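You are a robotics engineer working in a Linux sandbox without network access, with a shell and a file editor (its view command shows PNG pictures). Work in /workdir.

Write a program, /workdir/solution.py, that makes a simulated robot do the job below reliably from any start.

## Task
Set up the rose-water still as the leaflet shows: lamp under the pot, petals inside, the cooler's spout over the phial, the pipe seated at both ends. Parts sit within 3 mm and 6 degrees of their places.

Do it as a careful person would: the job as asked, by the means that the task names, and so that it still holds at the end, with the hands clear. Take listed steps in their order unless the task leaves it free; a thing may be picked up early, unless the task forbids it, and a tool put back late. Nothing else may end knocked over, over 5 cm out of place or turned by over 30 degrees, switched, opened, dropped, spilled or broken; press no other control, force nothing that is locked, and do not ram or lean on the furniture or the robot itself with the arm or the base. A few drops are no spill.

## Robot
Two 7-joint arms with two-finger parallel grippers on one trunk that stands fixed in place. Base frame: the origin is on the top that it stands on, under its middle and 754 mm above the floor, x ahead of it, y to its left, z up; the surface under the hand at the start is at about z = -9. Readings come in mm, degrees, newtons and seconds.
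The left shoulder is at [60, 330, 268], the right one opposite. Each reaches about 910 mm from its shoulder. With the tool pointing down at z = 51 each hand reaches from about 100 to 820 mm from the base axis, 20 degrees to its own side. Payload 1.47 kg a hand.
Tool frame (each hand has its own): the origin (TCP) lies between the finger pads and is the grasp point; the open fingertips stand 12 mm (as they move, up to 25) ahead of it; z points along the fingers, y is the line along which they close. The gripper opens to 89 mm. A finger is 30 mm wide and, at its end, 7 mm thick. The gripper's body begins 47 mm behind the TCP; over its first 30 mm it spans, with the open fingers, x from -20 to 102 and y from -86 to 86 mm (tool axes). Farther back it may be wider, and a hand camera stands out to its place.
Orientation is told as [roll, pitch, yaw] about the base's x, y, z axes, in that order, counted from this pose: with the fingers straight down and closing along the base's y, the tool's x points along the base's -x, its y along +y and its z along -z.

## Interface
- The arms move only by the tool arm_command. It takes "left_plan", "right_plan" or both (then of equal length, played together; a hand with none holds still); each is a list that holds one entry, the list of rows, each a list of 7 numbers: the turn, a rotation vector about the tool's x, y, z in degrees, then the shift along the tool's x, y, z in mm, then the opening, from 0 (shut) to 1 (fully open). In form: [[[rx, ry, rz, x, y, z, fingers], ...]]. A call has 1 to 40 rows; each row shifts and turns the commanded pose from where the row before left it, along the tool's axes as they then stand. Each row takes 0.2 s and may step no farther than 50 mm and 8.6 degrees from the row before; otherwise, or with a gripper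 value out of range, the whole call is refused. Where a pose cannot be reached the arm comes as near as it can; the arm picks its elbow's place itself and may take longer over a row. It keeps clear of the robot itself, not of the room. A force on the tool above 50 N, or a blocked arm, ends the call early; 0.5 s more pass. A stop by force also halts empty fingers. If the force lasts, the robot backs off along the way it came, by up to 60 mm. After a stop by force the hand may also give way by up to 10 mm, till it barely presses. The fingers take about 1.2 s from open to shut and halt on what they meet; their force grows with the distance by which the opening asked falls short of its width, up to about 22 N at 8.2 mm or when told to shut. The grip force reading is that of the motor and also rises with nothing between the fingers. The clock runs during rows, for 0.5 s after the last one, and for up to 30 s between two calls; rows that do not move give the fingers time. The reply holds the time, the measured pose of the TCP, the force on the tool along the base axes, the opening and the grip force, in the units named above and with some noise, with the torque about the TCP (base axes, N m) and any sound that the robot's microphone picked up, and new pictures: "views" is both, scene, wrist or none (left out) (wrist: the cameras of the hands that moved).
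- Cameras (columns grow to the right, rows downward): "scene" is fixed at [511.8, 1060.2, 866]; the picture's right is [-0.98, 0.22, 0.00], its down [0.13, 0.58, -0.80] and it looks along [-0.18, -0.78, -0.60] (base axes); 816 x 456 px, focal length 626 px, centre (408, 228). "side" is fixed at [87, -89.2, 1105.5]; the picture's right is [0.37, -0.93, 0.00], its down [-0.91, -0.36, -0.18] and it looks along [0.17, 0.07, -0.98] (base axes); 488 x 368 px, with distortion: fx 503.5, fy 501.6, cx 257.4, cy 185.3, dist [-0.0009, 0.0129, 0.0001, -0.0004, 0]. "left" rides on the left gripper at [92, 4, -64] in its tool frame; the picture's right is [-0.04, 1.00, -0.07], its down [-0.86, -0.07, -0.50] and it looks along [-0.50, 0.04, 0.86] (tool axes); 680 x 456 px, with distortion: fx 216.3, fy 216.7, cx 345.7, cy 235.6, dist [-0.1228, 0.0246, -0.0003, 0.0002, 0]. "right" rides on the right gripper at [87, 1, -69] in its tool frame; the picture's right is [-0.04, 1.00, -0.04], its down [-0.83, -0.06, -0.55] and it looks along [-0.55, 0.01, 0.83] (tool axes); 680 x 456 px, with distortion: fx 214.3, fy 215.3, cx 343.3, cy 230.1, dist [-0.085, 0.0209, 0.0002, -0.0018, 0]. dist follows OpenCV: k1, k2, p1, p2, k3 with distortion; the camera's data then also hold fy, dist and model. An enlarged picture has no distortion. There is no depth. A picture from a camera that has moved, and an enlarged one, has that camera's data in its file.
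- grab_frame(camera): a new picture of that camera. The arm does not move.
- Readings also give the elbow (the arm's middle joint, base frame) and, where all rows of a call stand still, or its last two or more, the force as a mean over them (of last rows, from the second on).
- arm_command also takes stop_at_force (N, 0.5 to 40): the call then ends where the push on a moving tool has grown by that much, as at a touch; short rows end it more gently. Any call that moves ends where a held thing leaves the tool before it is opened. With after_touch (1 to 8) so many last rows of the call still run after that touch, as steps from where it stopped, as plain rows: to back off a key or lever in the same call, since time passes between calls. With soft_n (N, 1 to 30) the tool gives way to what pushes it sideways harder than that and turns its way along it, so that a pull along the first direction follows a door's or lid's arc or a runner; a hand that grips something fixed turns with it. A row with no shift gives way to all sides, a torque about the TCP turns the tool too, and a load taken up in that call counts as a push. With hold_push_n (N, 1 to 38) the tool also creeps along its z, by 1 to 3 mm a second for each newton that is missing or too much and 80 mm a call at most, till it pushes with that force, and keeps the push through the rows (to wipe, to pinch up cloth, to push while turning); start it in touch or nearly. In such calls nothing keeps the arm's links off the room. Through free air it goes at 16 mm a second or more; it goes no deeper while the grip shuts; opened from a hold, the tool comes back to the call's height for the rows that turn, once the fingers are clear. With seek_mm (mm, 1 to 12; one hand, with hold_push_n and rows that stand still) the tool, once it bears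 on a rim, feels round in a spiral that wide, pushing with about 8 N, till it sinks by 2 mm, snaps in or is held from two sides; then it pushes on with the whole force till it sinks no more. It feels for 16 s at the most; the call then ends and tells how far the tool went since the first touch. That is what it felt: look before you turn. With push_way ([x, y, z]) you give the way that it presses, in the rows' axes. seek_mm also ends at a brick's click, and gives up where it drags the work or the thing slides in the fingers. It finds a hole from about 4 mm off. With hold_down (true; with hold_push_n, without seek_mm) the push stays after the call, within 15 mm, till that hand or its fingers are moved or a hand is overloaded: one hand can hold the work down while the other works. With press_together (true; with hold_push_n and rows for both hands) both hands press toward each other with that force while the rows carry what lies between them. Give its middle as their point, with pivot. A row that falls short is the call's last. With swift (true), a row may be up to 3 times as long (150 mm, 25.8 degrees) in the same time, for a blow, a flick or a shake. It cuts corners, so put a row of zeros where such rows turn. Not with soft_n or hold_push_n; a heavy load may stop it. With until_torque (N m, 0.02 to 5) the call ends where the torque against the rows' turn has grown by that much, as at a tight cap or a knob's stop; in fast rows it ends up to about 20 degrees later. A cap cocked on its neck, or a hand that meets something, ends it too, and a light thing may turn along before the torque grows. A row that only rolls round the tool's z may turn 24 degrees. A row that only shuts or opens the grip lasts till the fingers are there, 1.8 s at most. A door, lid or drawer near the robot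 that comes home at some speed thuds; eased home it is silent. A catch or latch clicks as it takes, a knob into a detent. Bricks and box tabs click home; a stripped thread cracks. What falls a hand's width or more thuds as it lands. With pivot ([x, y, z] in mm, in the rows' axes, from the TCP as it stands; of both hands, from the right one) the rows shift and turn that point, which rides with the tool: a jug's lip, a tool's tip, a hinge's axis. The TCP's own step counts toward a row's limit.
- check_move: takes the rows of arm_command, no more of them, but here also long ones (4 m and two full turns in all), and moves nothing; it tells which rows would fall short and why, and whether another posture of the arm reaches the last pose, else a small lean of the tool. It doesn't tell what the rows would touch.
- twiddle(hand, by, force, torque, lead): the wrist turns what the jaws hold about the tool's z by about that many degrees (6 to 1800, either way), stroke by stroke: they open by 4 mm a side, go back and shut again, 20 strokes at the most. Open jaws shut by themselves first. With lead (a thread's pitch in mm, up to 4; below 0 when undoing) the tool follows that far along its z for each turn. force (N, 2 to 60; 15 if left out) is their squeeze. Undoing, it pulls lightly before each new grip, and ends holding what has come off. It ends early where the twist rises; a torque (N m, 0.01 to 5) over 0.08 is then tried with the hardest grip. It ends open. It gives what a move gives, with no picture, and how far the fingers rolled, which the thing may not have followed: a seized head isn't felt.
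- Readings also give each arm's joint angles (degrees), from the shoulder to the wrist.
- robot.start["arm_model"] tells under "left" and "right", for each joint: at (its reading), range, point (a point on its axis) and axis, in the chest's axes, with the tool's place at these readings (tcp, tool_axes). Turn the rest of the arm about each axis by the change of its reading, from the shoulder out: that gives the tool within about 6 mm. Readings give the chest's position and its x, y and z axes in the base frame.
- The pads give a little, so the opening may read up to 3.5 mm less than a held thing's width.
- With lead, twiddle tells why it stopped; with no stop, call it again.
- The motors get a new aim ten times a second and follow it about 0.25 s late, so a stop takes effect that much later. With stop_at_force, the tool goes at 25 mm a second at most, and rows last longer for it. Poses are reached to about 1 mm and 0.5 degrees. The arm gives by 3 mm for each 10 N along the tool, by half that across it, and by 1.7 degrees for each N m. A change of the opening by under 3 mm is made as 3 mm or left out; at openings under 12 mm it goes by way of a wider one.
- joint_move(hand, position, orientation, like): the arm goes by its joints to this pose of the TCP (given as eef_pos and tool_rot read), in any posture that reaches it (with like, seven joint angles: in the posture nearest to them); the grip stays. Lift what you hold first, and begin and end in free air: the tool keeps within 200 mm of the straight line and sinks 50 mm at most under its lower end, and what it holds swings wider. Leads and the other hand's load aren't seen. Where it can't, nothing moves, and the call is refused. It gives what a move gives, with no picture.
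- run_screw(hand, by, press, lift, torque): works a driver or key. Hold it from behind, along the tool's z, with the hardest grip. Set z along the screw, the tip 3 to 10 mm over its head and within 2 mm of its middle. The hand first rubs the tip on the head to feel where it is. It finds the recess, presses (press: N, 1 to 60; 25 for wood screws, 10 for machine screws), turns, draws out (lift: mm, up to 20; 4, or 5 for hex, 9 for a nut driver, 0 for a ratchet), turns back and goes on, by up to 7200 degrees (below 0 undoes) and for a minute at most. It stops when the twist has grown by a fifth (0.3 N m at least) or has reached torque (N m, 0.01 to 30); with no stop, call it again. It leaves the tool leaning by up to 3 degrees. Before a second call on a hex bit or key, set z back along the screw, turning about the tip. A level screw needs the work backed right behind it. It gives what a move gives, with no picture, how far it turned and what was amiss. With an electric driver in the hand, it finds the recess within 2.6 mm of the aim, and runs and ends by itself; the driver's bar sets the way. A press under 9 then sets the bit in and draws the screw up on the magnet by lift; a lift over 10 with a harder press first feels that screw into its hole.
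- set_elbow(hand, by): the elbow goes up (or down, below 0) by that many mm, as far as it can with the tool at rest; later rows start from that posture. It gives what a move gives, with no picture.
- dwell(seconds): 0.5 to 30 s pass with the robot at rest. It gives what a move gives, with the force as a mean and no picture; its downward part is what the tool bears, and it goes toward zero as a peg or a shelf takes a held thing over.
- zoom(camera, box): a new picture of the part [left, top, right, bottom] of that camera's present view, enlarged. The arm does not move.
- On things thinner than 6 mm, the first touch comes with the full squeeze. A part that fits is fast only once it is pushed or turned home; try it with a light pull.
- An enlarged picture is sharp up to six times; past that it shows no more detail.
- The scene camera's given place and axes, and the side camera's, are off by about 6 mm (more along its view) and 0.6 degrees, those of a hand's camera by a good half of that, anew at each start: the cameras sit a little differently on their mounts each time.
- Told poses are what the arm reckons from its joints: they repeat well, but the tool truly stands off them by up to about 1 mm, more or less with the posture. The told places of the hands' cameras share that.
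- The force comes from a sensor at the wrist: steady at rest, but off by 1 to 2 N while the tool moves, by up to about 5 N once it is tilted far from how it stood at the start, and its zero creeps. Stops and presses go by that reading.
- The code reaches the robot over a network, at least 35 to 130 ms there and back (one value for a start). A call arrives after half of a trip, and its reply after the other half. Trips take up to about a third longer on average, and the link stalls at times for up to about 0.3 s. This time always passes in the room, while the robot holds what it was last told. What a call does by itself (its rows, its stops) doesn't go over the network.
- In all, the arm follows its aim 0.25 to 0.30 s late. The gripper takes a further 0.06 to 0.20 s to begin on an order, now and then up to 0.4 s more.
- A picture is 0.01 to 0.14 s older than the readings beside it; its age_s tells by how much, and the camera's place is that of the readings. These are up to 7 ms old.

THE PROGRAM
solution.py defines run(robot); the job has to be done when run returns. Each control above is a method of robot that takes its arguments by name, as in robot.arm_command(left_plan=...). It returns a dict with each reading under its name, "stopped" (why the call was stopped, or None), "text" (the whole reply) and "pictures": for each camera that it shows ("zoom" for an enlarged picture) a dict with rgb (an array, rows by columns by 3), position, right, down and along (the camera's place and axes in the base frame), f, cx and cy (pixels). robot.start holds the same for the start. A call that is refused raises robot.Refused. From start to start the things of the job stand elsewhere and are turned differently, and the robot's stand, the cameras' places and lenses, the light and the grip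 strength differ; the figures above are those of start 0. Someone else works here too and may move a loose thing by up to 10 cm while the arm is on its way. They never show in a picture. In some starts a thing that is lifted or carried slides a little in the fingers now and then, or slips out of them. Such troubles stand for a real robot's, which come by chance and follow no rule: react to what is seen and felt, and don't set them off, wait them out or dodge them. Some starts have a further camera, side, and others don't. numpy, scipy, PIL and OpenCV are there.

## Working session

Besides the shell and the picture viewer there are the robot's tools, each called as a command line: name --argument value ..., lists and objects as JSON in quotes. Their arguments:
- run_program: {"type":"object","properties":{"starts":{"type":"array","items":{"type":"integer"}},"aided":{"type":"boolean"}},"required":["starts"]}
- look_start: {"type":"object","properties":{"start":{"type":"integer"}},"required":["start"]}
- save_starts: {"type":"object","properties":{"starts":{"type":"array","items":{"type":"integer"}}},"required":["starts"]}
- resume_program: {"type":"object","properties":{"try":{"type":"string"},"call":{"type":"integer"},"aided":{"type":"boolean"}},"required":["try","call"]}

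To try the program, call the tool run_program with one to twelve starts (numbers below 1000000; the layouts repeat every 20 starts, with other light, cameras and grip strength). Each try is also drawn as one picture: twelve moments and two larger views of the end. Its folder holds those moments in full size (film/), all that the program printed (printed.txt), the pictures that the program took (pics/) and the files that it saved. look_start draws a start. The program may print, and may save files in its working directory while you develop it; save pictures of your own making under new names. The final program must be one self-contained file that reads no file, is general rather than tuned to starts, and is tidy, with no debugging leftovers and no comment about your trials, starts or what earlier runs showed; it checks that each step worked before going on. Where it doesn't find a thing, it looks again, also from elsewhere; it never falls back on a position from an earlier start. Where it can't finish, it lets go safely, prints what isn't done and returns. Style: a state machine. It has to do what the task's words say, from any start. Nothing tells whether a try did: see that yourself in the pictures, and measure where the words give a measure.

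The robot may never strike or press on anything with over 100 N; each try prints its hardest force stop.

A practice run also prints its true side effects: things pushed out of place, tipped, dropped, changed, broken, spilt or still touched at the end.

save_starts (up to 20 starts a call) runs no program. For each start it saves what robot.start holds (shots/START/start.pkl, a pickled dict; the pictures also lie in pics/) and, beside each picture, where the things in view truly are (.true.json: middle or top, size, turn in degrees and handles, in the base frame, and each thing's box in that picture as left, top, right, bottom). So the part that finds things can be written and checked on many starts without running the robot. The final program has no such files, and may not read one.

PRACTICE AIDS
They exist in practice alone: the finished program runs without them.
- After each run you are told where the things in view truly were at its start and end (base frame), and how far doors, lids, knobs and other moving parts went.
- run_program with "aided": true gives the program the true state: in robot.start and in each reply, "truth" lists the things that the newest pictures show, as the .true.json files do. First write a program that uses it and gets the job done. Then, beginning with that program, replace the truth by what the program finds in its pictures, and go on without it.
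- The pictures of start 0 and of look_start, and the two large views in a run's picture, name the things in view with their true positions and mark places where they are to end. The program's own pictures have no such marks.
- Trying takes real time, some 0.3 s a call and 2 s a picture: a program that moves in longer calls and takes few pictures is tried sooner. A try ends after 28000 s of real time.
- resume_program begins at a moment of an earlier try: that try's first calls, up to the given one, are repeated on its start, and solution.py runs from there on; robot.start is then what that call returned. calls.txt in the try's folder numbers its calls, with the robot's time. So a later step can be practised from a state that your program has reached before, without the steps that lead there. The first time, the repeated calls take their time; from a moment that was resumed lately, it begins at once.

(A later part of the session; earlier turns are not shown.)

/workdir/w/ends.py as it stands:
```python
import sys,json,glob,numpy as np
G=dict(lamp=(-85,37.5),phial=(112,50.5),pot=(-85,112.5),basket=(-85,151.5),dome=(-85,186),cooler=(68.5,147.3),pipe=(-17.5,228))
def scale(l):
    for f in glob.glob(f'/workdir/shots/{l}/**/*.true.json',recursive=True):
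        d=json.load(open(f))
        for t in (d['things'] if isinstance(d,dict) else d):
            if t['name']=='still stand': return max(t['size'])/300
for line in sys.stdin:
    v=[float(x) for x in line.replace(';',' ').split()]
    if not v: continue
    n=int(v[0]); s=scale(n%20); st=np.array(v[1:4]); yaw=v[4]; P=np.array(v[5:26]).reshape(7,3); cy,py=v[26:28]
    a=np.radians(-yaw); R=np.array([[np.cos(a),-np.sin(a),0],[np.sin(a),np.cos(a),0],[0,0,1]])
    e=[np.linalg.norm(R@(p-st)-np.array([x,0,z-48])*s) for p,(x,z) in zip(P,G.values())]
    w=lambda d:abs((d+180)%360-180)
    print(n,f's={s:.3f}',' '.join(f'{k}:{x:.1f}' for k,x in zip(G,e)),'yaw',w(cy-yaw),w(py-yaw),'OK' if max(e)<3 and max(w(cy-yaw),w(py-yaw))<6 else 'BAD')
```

run_program --starts '[481220,73041,250962,619483,38104,904725,127346,566867,841588,19209,702830,333451]'

```text
start 481220: the program ran to its end; ended at 619 s after 414 calls; force stops 0; side effects: none; picture: runs/037_start481220/film.png
truly, at the start (base frame, mm): still stand middle [229.0, -32.0, 36.0], turned 23.0 degrees; spirit lamp middle [215.0, 384.0, 13.0], turned -113.0 degrees; blue phial middle [186.0, -383.0, 25.0], turned 62.0 degrees; copper still pot middle [430.0, 298.0, 48.0], turned 5.0 degrees; petal basket middle [299.0, 215.0, 30.0], turned -140.0 degrees; onion dome middle [373.0, 179.0, 31.0], turned -57.0 degrees; coil cooler middle [283.0, -237.0, 54.0], turned 145.0 degrees; swan-neck pipe middle [421.0, -333.0, 32.0], turned -91.0 degrees; still leaflet middle [618.0, -35.0, 114.0], turned -89.0 degrees; pipe board middle [336.0, -331.0, 8.0], turned -91.0 degrees; pot board middle [357.0, 254.0, -5.0], turned -93.0 degrees
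truly, at the end (base frame, mm): still stand middle [229.0, -32.0, 36.0], turned 23.0 degrees; spirit lamp middle [154.0, -64.0, 26.0], turned 135.0 degrees; blue phial middle [326.0, 9.0, 39.0], turned 71.0 degrees; copper still pot middle [155.0, -63.0, 97.0], turned -48.0 degrees; petal basket middle [155.0, -63.0, 134.0], turned -177.0 degrees; onion dome middle [154.0, -63.0, 167.0], turned -80.0 degrees; coil cooler middle [289.0, -7.0, 130.0], turned 22.0 degrees; swan-neck pipe middle [213.0, -38.0, 206.0], turned 23.0 degrees
The still is set up.

start 73041: the program ran to its end; ended at 646 s after 454 calls; force stops 0; side effects: none; picture: runs/037_start73041/film.png
truly, at the start (base frame, mm): still stand middle [256.0, 149.0, 37.0], turned -4.0 degrees; spirit lamp middle [267.0, 550.0, 18.0], turned -4.0 degrees; blue phial middle [140.0, -208.0, 23.0], turned -67.0 degrees; copper still pot middle [406.0, 535.0, 50.0], turned 124.0 degrees; petal basket middle [258.0, 391.0, 31.0], turned -47.0 degrees; onion dome middle [366.0, 395.0, 32.0], turned 69.0 degrees; coil cooler middle [292.0, -96.0, 56.0], turned -9.0 degrees; swan-neck pipe middle [385.0, -119.0, 33.0], turned -90.0 degrees; still leaflet middle [579.0, 155.0, 123.0], turned -96.0 degrees; pot board middle [346.0, 484.0, -5.0], turned -99.0 degrees; small yellow t-shirt middle [612.0, 536.0, 23.0], its own corners (two of the hem, then the upper outer ends) [[692.0, 533.0, -7.0], [619.0, 532.0, -7.0], [572.0, 639.0, -8.0], [660.0, 454.0, -8.0]], the middle of its top edge [531.0, 566.0, -4.0], 20% lying open; pipe board middle [298.0, -120.0, 9.0], turned -90.0 degrees
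truly, at the end (base frame, mm): still stand middle [256.0, 149.0, 37.0], turned -4.0 degrees; spirit lamp middle [173.0, 155.0, 27.0], turned -108.0 degrees; blue phial middle [364.0, 141.0, 40.0], turned -132.0 degrees; copper still pot middle [173.0, 156.0, 100.0], turned 44.0 degrees; petal basket middle [172.0, 155.0, 138.0], turned -126.0 degrees; onion dome middle [173.0, 155.0, 172.0], turned 5.0 degrees; coil cooler middle [322.0, 144.0, 134.0], turned -6.0 degrees; swan-neck pipe middle [239.0, 150.0, 212.0], turned -5.0 degrees
pipe: it does not seem to sit in its place
The still is set up.

start 250962: the program ran to its end; ended at 673 s after 468 calls; force stops 0; side effects: none; picture: runs/037_start250962/film.png
truly, at the start (base frame, mm): still stand middle [278.0, -35.0, 41.0], turned -174.0 degrees; spirit lamp middle [183.0, 429.0, 22.0], turned 109.0 degrees; blue phial middle [226.0, -277.0, 34.0], turned 113.0 degrees; copper still pot middle [308.0, 490.0, 49.0], turned 12.0 degrees; petal basket middle [234.0, 340.0, 35.0], turned 40.0 degrees; onion dome middle [322.0, 352.0, 36.0], turned -110.0 degrees; coil cooler middle [347.0, -149.0, 59.0], turned 106.0 degrees; swan-neck pipe middle [429.0, -221.0, 37.0], turned -87.0 degrees; still leaflet middle [583.0, 85.0, 119.0], turned -89.0 degrees; pipe board middle [345.0, -226.0, 13.0], turned -87.0 degrees; pot board middle [291.0, 351.0, 0.0], turned -86.0 degrees; small yellow t-shirt middle [548.0, 465.0, 28.0], its own corners (two of the hem, then the upper outer ends) [[626.0, 475.0, -2.0], [555.0, 462.0, -2.0], [491.0, 560.0, -3.0], [608.0, 392.0, -3.0]], the middle of its top edge [462.0, 481.0, 1.0], 20% lying open
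truly, at the end (base frame, mm): still stand middle [278.0, -35.0, 41.0], turned -174.0 degrees; spirit lamp middle [356.0, -27.0, 32.0], turned 10.0 degrees; blue phial middle [173.0, -45.0, 44.0], turned 118.0 degrees; copper still pot middle [357.0, -27.0, 102.0], turned -132.0 degrees; petal basket middle [358.0, -29.0, 139.0], turned 13.0 degrees; onion dome middle [357.0, -29.0, 171.0], turned -134.0 degrees; coil cooler middle [214.0, -41.0, 134.0], turned -175.0 degrees; swan-neck pipe middle [294.0, -35.0, 210.0], turned -175.0 degrees
basket: it has moved
basket: it is no longer where it was
dome: the move was stopped in row 5 (left hand): the held thing left the tool; the commanded pose is now the measured one
The still is set up.

start 619483: the program ran to its end; ended at 649 s after 453 calls; force stops 0; side effects: none; picture: runs/037_start619483/film.png
truly, at the start (base frame, mm): still stand middle [236.0, 65.0, 40.0], turned 166.0 degrees; spirit lamp middle [272.0, 514.0, 21.0], turned 85.0 degrees; blue phial middle [303.0, -277.0, 34.0], turned -158.0 degrees; copper still pot middle [379.0, 545.0, 50.0], turned -99.0 degrees; petal basket middle [293.0, 316.0, 35.0], turned -156.0 degrees; onion dome middle [342.0, 335.0, 36.0], turned -131.0 degrees; coil cooler middle [330.0, -179.0, 59.0], turned -65.0 degrees; swan-neck pipe middle [414.0, -182.0, 37.0], turned -84.0 degrees; still leaflet middle [587.0, 92.0, 121.0], turned -93.0 degrees; pipe board middle [327.0, -191.0, 12.0], turned -84.0 degrees; pot board middle [304.0, 420.0, -2.0], turned -91.0 degrees; small yellow t-shirt middle [568.0, 498.0, 26.0], its own corners (two of the hem, then the upper outer ends) [[646.0, 506.0, -5.0], [575.0, 495.0, -5.0],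 [514.0, 595.0, -5.0], [626.0, 424.0, -5.0]], the middle of its top edge [483.0, 517.0, -1.0], 20% lying open
truly, at the end (base frame, mm): still stand middle [236.0, 65.0, 40.0], turned 166.0 degrees; spirit lamp middle [317.0, 45.0, 31.0], turned 88.0 degrees; blue phial middle [130.0, 91.0, 43.0], turned -171.0 degrees; copper still pot middle [316.0, 46.0, 104.0], turned 122.0 degrees; petal basket middle [317.0, 45.0, 142.0], turned 144.0 degrees; onion dome middle [317.0, 45.0, 176.0], turned 159.0 degrees; coil cooler middle [171.0, 82.0, 138.0], turned 167.0 degrees; swan-neck pipe middle [252.0, 61.0, 216.0], turned 166.0 degrees
lamp: the move was stopped in row 6 (left hand): the held thing left the tool; the commanded pose is now the measured one
dome: the move was stopped in row 8 (left hand): the held thing left the tool; the commanded pose is now the measured one
The still is set up.

start 38104: the program ran to its end; ended at 596 s after 413 calls; force stops 0; side effects: none; picture: runs/037_start38104/film.png
truly, at the start (base frame, mm): still stand middle [327.0, 74.0, 39.0], turned 161.0 degrees; spirit lamp middle [262.0, 478.0, 20.0], turned -94.0 degrees; blue phial middle [189.0, -321.0, 24.0], turned 85.0 degrees; copper still pot middle [451.0, 488.0, 51.0], turned -117.0 degrees; petal basket middle [314.0, 382.0, 33.0], turned 59.0 degrees; onion dome middle [340.0, 288.0, 34.0], turned -65.0 degrees; coil cooler middle [316.0, -150.0, 57.0], turned -171.0 degrees; swan-neck pipe middle [423.0, -211.0, 35.0], turned -88.0 degrees; still leaflet middle [617.0, 66.0, 125.0], turned -93.0 degrees; pipe board middle [338.0, -213.0, 11.0], turned -88.0 degrees; pot board middle [352.0, 389.0, -3.0], turned -91.0 degrees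; small yellow t-shirt middle [622.0, 452.0, 25.0], its own corners (two of the hem, then the upper outer ends) [[702.0, 454.0, -5.0], [629.0, 448.0, -5.0], [577.0, 552.0, -6.0], [675.0, 373.0, -6.0]], the middle of its top edge [540.0, 477.0, -2.0], 20% lying open
truly, at the end (base frame, mm): still stand middle [327.0, 74.0, 39.0], turned 161.0 degrees; spirit lamp middle [404.0, 48.0, 29.0], turned -173.0 degrees; blue phial middle [226.0, 109.0, 41.0], turned 82.0 degrees; copper still pot middle [404.0, 49.0, 101.0], turned 164.0 degrees; petal basket middle [403.0, 49.0, 138.0], turned 11.0 degrees; onion dome middle [403.0, 49.0, 171.0], turned -99.0 degrees; coil cooler middle [265.0, 95.0, 133.0], turned 162.0 degrees; swan-neck pipe middle [342.0, 69.0, 210.0], turned 162.0 degrees
The still is set up.

start 904725: the program ran to its end; ended at 521 s after 360 calls; force stops 0; side effects: none; picture: runs/037_start904725/film.png
truly, at the start (base frame, mm): still stand middle [321.0, 4.0, 37.0], turned 156.0 degrees; spirit lamp middle [219.0, 417.0, 19.0], turned -142.0 degrees; blue phial middle [303.0, -307.0, 31.0], turned 60.0 degrees; copper still pot middle [440.0, 415.0, 50.0], turned 90.0 degrees; petal basket middle [246.0, 295.0, 32.0], turned -144.0 degrees; onion dome middle [362.0, 282.0, 33.0], turned -11.0 degrees; coil cooler middle [332.0, -204.0, 56.0], turned -26.0 degrees; swan-neck pipe middle [398.0, -238.0, 34.0], turned -98.0 degrees; still leaflet middle [613.0, 38.0, 116.0], turned -90.0 degrees; pipe board middle [314.0, -226.0, 10.0], turned -98.0 degrees; pot board middle [361.0, 378.0, -3.0], turned -96.0 degrees; small yellow t-shirt middle [622.0, 441.0, 25.0], its own corners (two of the hem,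 then the upper outer ends) [[701.0, 440.0, -6.0], [628.0, 436.0, -6.0], [579.0, 542.0, -6.0], [671.0, 360.0, -6.0]], the middle of its top edge [540.0, 469.0, -2.0], 20% lying open
truly, at the end (base frame, mm): still stand middle [321.0, 4.0, 37.0], turned 156.0 degrees; spirit lamp middle [395.0, -29.0, 28.0], turned 149.0 degrees; blue phial middle [225.0, 48.0, 40.0], turned 172.0 degrees; copper still pot middle [394.0, -29.0, 99.0], turned 20.0 degrees; petal basket middle [394.0, -30.0, 135.0], turned 175.0 degrees; onion dome middle [393.0, -29.0, 168.0], turned -65.0 degrees; coil cooler middle [263.0, 31.0, 131.0], turned 154.0 degrees; swan-neck pipe middle [335.0, -2.0, 207.0], turned 155.0 degrees
The still is set up.

start 127346: the program ran to its end; ended at 579 s after 396 calls; force stops 0; side effects: none; picture: runs/037_start127346/film.png
truly, at the start (base frame, mm): still stand middle [214.0, 130.0, 42.0], turned 89.0 degrees; spirit lamp middle [214.0, 504.0, 24.0], turned 81.0 degrees; blue phial middle [215.0, -335.0, 15.0], turned 180.0 degrees; copper still pot middle [372.0, 530.0, 55.0], turned 156.0 degrees; petal basket middle [210.0, 386.0, 37.0], turned 96.0 degrees; onion dome middle [303.0, 345.0, 38.0], turned 110.0 degrees; coil cooler middle [284.0, -96.0, 62.0], turned 157.0 degrees; swan-neck pipe middle [406.0, -160.0, 39.0], turned -83.0 degrees; still leaflet middle [588.0, 202.0, 121.0], turned -86.0 degrees; pipe board middle [318.0, -171.0, 14.0], turned -83.0 degrees; pot board middle [275.0, 436.0, 0.0], turned -79.0 degrees; small yellow t-shirt middle [541.0, 518.0, 28.0], its own corners (two of the hem, then the upper outer ends) [[620.0, 529.0, -3.0], [548.0, 515.0, -3.0], [485.0, 613.0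, -3.0], [601.0, 446.0, -3.0]], the middle of its top edge [456.0, 535.0, 1.0], 20% lying open
truly, at the end (base frame, mm): still stand middle [214.0, 130.0, 42.0], turned 89.0 degrees; spirit lamp middle [214.0, 47.0, 33.0], turned -54.0 degrees; blue phial middle [216.0, 239.0, 45.0], turned -45.0 degrees; copper still pot middle [214.0, 47.0, 106.0], turned 49.0 degrees; petal basket middle [215.0, 46.0, 144.0], turned 35.0 degrees; onion dome middle [214.0, 47.0, 178.0], turned 35.0 degrees; coil cooler middle [216.0, 197.0, 140.0], turned 89.0 degrees; swan-neck pipe middle [215.0, 113.0, 219.0], turned 89.0 degrees
The still is set up.

start 566867: the program ran to its end; ended at 535 s after 375 calls; force stops 0; side effects: none; picture: runs/037_start566867/film.png
truly, at the start (base frame, mm): still stand middle [291.0, 122.0, 43.0], turned -143.0 degrees; spirit lamp middle [264.0, 516.0, 25.0], turned 141.0 degrees; blue phial middle [204.0, -261.0, 37.0], turned 165.0 degrees; copper still pot middle [415.0, 451.0, 56.0], turned 2.0 degrees; petal basket middle [216.0, 330.0, 38.0], turned 44.0 degrees; onion dome middle [264.0, 430.0, 39.0], turned 30.0 degrees; coil cooler middle [326.0, -130.0, 61.0], turned 65.0 degrees; swan-neck pipe middle [406.0, -190.0, 40.0], turned -92.0 degrees; still leaflet middle [586.0, 171.0, 123.0], turned -90.0 degrees; pipe board middle [322.0, -187.0, 16.0], turned -92.0 degrees; pot board middle [325.0, 421.0, 3.0], turned -92.0 degrees; small yellow t-shirt middle [600.0, 490.0, 30.0], its own corners (two of the hem, then the upper outer ends) [[679.0, 491.0, 0.0], [606.0, 486.0, 0.0], [555.0, 591.0, 0.0], [651.0, 411.0, 0.0]], the middle of its top edge [517.0, 517.0, 4.0], 20% lying open
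truly, at the end (base frame, mm): still stand middle [291.0, 122.0, 43.0], turned -143.0 degrees; spirit lamp middle [355.0, 169.0, 34.0], turned 84.0 degrees; blue phial middle [207.0, 59.0, 46.0], turned -158.0 degrees; copper still pot middle [355.0, 169.0, 104.0], turned -22.0 degrees; petal basket middle [356.0, 170.0, 141.0], turned 20.0 degrees; onion dome middle [355.0, 168.0, 174.0], turned -28.0 degrees; coil cooler middle [239.0, 84.0, 137.0], turned -144.0 degrees; swan-neck pipe middle [304.0, 131.0, 212.0], turned -144.0 degrees
The still is set up.

start 841588: the program ran to its end; ended at 547 s after 369 calls; force stops 0; side effects: none; picture: runs/037_start841588/film.png
truly, at the start (base frame, mm): still stand middle [272.0, 41.0, 46.0], turned -128.0 degrees; spirit lamp middle [231.0, 412.0, 28.0], turned 128.0 degrees; blue phial middle [242.0, -404.0, 32.0], turned 121.0 degrees; copper still pot middle [352.0, 401.0, 59.0], turned -152.0 degrees; petal basket middle [248.0, 310.0, 41.0], turned -145.0 degrees; onion dome middle [341.0, 265.0, 42.0], turned 88.0 degrees; coil cooler middle [277.0, -225.0, 65.0], turned 114.0 degrees; swan-neck pipe middle [358.0, -250.0, 42.0], turned -89.0 degrees; still leaflet middle [572.0, 64.0, 132.0], turned -95.0 degrees; pipe board middle [271.0, -252.0, 18.0], turned -89.0 degrees; pot board middle [316.0, 342.0, 4.0], turned -87.0 degrees
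truly, at the end (base frame, mm): still stand middle [272.0, 41.0, 46.0], turned -128.0 degrees; spirit lamp middle [323.0, 105.0, 36.0], turned 3.0 degrees; blue phial middle [205.0, -44.0, 49.0], turned -158.0 degrees; copper still pot middle [323.0, 106.0, 109.0], turned 157.0 degrees; petal basket middle [322.0, 106.0, 147.0], turned 175.0 degrees; onion dome middle [323.0, 106.0, 181.0], turned 50.0 degrees; coil cooler middle [232.0, -11.0, 142.0], turned -129.0 degrees; swan-neck pipe middle [283.0, 54.0, 221.0], turned -128.0 degrees
The still is set up.

start 19209: the program ran to its end; ended at 530 s after 362 calls; force stops 0; side effects: none; picture: runs/037_start19209/film.png
truly, at the start (base frame, mm): still stand middle [260.0, -180.0, 43.0], turned 6.0 degrees; spirit lamp middle [172.0, 136.0, 25.0], turned -112.0 degrees; blue phial middle [264.0, -567.0, 29.0], turned -68.0 degrees; copper still pot middle [281.0, 273.0, 56.0], turned -70.0 degrees; petal basket middle [229.0, 73.0, 38.0], turned -9.0 degrees; onion dome middle [317.0, 143.0, 39.0], turned 95.0 degrees; coil cooler middle [326.0, -377.0, 61.0], turned -107.0 degrees; swan-neck pipe middle [441.0, -422.0, 39.0], turned -87.0 degrees; still leaflet middle [592.0, -91.0, 130.0], turned -85.0 degrees; pipe board middle [355.0, -426.0, 15.0], turned -87.0 degrees; small yellow t-shirt middle [535.0, 277.0, 30.0], its own corners (two of the hem, then the upper outer ends) [[613.0, 290.0, -1.0], [543.0, 274.0, -1.0], [475.0, 369.0, -1.0], [598.0, 207.0, -1.0]], the middle of its top edge [450.0, 290.0, 3.0], 20% lying open; pot board middle [272.0, 180.0, 2.0], turned -78.0 degrees
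truly, at the end (base frame, mm): still stand middle [260.0, -180.0, 43.0], turned 6.0 degrees; spirit lamp middle [179.0, -188.0, 34.0], turned -62.0 degrees; blue phial middle [366.0, -169.0, 46.0], turned -2.0 degrees; copper still pot middle [179.0, -188.0, 105.0], turned -80.0 degrees; petal basket middle [180.0, -188.0, 142.0], turned -33.0 degrees; onion dome middle [180.0, -188.0, 175.0], turned 87.0 degrees; coil cooler middle [324.0, -173.0, 137.0], turned 5.0 degrees; swan-neck pipe middle [244.0, -181.0, 214.0], turned 6.0 degrees
The still is set up.

start 702830: the program ran to its end; ended at 524 s after 361 calls; force stops 0; side effects: none; picture: runs/037_start702830/film.png
truly, at the start (base frame, mm): still stand middle [362.0, 17.0, 44.0], turned 106.0 degrees; spirit lamp middle [259.0, 412.0, 26.0], turned 52.0 degrees; blue phial middle [202.0, -344.0, 37.0], turned 176.0 degrees; copper still pot middle [407.0, 404.0, 56.0], turned -80.0 degrees; petal basket middle [242.0, 301.0, 38.0], turned 76.0 degrees; onion dome middle [359.0, 282.0, 39.0], turned 106.0 degrees; coil cooler middle [284.0, -204.0, 62.0], turned -87.0 degrees; swan-neck pipe middle [382.0, -277.0, 40.0], turned -92.0 degrees; still leaflet middle [584.0, -30.0, 124.0], turned -96.0 degrees; pipe board middle [297.0, -274.0, 16.0], turned -92.0 degrees; pot board middle [342.0, 337.0, 3.0], turned -97.0 degrees; small yellow t-shirt middle [600.0, 374.0, 31.0], its own corners (two of the hem, then the upper outer ends) [[679.0, 374.0, 1.0], [606.0, 370.0, 1.0], [556.0, 476.0, 0.0], [650.0, 294.0, 0.0]], the middle of its top edge [517.0, 402.0, 4.0], 20% lying open
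truly, at the end (base frame, mm): still stand middle [362.0, 17.0, 44.0], turned 106.0 degrees; spirit lamp middle [384.0, -59.0, 34.0], turned -16.0 degrees; blue phial middle [332.0, 118.0, 47.0], turned -62.0 degrees; copper still pot middle [384.0, -60.0, 105.0], turned -154.0 degrees; petal basket middle [384.0, -59.0, 141.0], turned 32.0 degrees; onion dome middle [383.0, -59.0, 174.0], turned 73.0 degrees; coil cooler middle [344.0, 79.0, 137.0], turned 107.0 degrees; swan-neck pipe middle [366.0, 2.0, 213.0], turned 105.0 degrees
The still is set up.

start 333451: the program ran to its end; ended at 531 s after 365 calls; force stops 0; side effects: none; picture: runs/037_start333451/film.png
truly, at the start (base frame, mm): still stand middle [336.0, 88.0, 45.0], turned -156.0 degrees; spirit lamp middle [217.0, 466.0, 26.0], turned 38.0 degrees; blue phial middle [275.0, -370.0, 31.0], turned 82.0 degrees; copper still pot middle [402.0, 463.0, 58.0], turned 127.0 degrees; petal basket middle [234.0, 323.0, 39.0], turned 1.0 degrees; onion dome middle [392.0, 296.0, 40.0], turned -92.0 degrees; coil cooler middle [347.0, -171.0, 64.0], turned -46.0 degrees; swan-neck pipe middle [451.0, -192.0, 41.0], turned -83.0 degrees; still leaflet middle [628.0, 136.0, 124.0], turned -86.0 degrees; pipe board middle [365.0, -203.0, 17.0], turned -83.0 degrees; pot board middle [338.0, 387.0, 3.0], turned -94.0 degrees; small yellow t-shirt middle [603.0, 453.0, 31.0], its own corners (two of the hem, then the upper outer ends) [[683.0, 459.0, 1.0], [610.0, 450.0, 1.0], [552.0, 551.0, 0.0], [660.0, 377.0, 0.0]], the middle of its top edge [519.0, 475.0, 4.0], 20% lying open
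truly, at the end (base frame, mm): still stand middle [336.0, 88.0, 45.0], turned -156.0 degrees; spirit lamp middle [411.0, 122.0, 35.0], turned -74.0 degrees; blue phial middle [238.0, 44.0, 48.0], turned 120.0 degrees; copper still pot middle [411.0, 121.0, 108.0], turned 61.0 degrees; petal basket middle [412.0, 121.0, 146.0], turned 40.0 degrees; onion dome middle [411.0, 121.0, 179.0], turned -113.0 degrees; coil cooler middle [276.0, 61.0, 141.0], turned -156.0 degrees; swan-neck pipe middle [351.0, 94.0, 219.0], turned -156.0 degrees
The still is set up.
```

```bash
cd /workdir && cat > w/e037.txt <<'E'
481220 229 -32 36 23; 154 -64 26; 326 9 39; 155 -63 97; 155 -63 134; 154 -63 167; 289 -7 130; 213 -38 206; 22 23
73041 256 149 37 -4; 173 155 27; 364 141 40; 173 156 100; 172 155 138; 173 155 172; 322 144 134; 239 150 212; -6 -5
250962 278 -35 41 -174; 356 -27 32; 173 -45 44; 357 -27 102; 358 -29 139; 357 -29 171; 214 -41 134; 294 -35 210; -175 -175
619483 236 65 40 166; 317 45 31; 130 91 43; 316 46 104; 317 45 142; 317 45 176; 171 82 138; 252 61 216; 167 166
38104 327 74 39 161; 404 48 29; 226 109 41; 404 49 101; 403 49 138; 403 49 171; 265 95 133; 342 69 210; 162 162
904725 321 4 37 156; 395 -29 28; 225 48 40; 394 -29 99; 394 -30 135; 393 -29 168; 263 31 131; 335 -2 207; 154 155
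127346 214 130 42 89; 214 47 33; 216 239 45; 214 47 106; 215 46 144; 214 47 178; 216 197 140; 215 113 219; 89 89
566867 291 122 43 -143; 355 169 34; 207 59 46; 355 169 104; 356 170 141; 355 168 174; 239 84 137; 304 131 212; -144 -144
841588 272 41 46 -128; 323 105 36; 205 -44 49; 323 106 109; 322 106 147; 323 106 181; 232 -11 142; 283 54 221; -129 -128
19209 260 -180 43 6; 179 -188 34; 366 -169 46; 179 -188 105; 180 -188 142; 180 -188 175; 324 -173 137; 244 -181 214; 5 6
702830 362 17 44 106; 384 -59 34; 332 118 47; 384 -60 105; 384 -59 141; 383 -59 174; 344 79 137; 366 2 213; 107 105
333451 336 88 45 -156; 411 122 35; 238 44 48; 411 121 108; 412 121 146; 411 121 179; 276 61 141; 351 94 219; -156 -156
E
python3 w/ends.py < w/e037.txt; cmp solution.py w/final_v2.py && echo same; cat w/sheet.py; ls runs/037_start73041/pics | tail -5; ls runs/037_start73041/film
```

```text
481220 s=0.947 lamp:1.1 phial:1.0 pot:0.5 basket:0.4 dome:1.1 cooler:0.5 pipe:1.0 yaw 1.0 0.0 OK
73041 s=0.970 lamp:0.8 phial:0.8 pot:1.5 basket:1.9 dome:1.4 cooler:0.8 pipe:0.4 yaw 2.0 1.0 OK
250962 s=0.940 lamp:1.7 phial:1.2 pot:0.7 basket:2.5 dome:2.4 cooler:0.8 pipe:1.8 yaw 1.0 1.0 OK
619483 s=0.977 lamp:1.3 phial:0.7 pot:1.6 basket:1.0 dome:1.3 cooler:1.3 pipe:0.6 yaw 1.0 0.0 OK
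38104 s=0.953 lamp:0.5 phial:0.5 pot:1.5 basket:1.5 dome:1.6 cooler:0.8 pipe:1.1 yaw 1.0 1.0 OK
904725 s=0.940 lamp:1.4 phial:1.4 pot:1.5 basket:1.7 dome:1.7 cooler:1.3 pipe:1.5 yaw 2.0 1.0 OK
127346 s=0.977 lamp:1.9 phial:0.7 pot:1.8 basket:2.8 dome:1.9 cooler:1.3 pipe:1.8 yaw 0.0 0.0 OK
566867 s=0.937 lamp:1.3 phial:0.7 pot:1.2 basket:1.8 dome:2.6 cooler:1.4 pipe:1.0 yaw 1.0 1.0 OK
841588 s=0.970 lamp:1.0 phial:0.8 pot:0.5 basket:1.0 dome:1.2 cooler:1.0 pipe:0.8 yaw 1.0 0.0 OK
19209 s=0.950 lamp:1.3 phial:0.7 pot:1.1 basket:0.9 dome:1.0 cooler:0.8 pipe:0.9 yaw 1.0 0.0 OK
702830 s=0.937 lamp:0.6 phial:1.3 pot:0.8 basket:0.5 dome:1.3 cooler:0.5 pipe:1.0 yaw 1.0 1.0 OK
333451 s=0.967 lamp:0.6 phial:1.1 pot:0.8 basket:1.4 dome:0.7 cooler:0.5 pipe:1.0 yaw 0.0 0.0 OK
same
import sys,glob,cv2,numpy as np
ims=[]
for arg in sys.argv[1:]:
    d,a,b=arg.split(':')
    for f in sorted(glob.glob(f'/workdir/runs/{d}/pics/*_zoom.png')):
        n=int(f.split('/')[-1][:3])
        if int(a)<=n<=int(b):
            im=cv2.resize(cv2.imread(f),(200,134),interpolation=cv2.INTER_AREA); cv2.putText(im,f'{n}',(3,14),0,.45,(0,255,0),1); ims.append(im)
    while len(ims)%8: ims.append(ims[0]*0)
cv2.imwrite('/workdir/w/sheet.png',np.vstack([np.hstack(ims[i:i+8]) for i in range(0,len(ims),8)])); print(len(ims))
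484_zoom.png
487_zoom.json
487_zoom.png
490_zoom.json
490_zoom.png
00_0s.png
01_27s.png
02_45s.png
03_116s.png
04_154s.png
05_203s.png
06_246s.png
07_306s.png
08_360s.png
09_454s.png
10_537s.png
11_646s.png
```

```bash
cd /workdir && python3 - <<'E'
import glob
from PIL import Image, ImageDraw
S=[l.split()[0] for l in open('w/e037.txt')]
W,H=420,320
sheet=Image.new('RGB',(4*W,3*H))
for i,s in enumerate(S):
    f=sorted(glob.glob(f'runs/037_start{s}/pics/*zoom*.png')+glob.glob(f'runs/037_start{s}/pics/*zoom*.jpg'))[-1]
    im=Image.open(f).convert('RGB'); im.thumbnail((W,H)); ImageDraw.Draw(im).text((4,4),s,fill=(255,255,0))
    sheet.paste(im,(i%4*W,i//4*H))
sheet.save('w/ends037.png')
E
```

```text
(no output)
```

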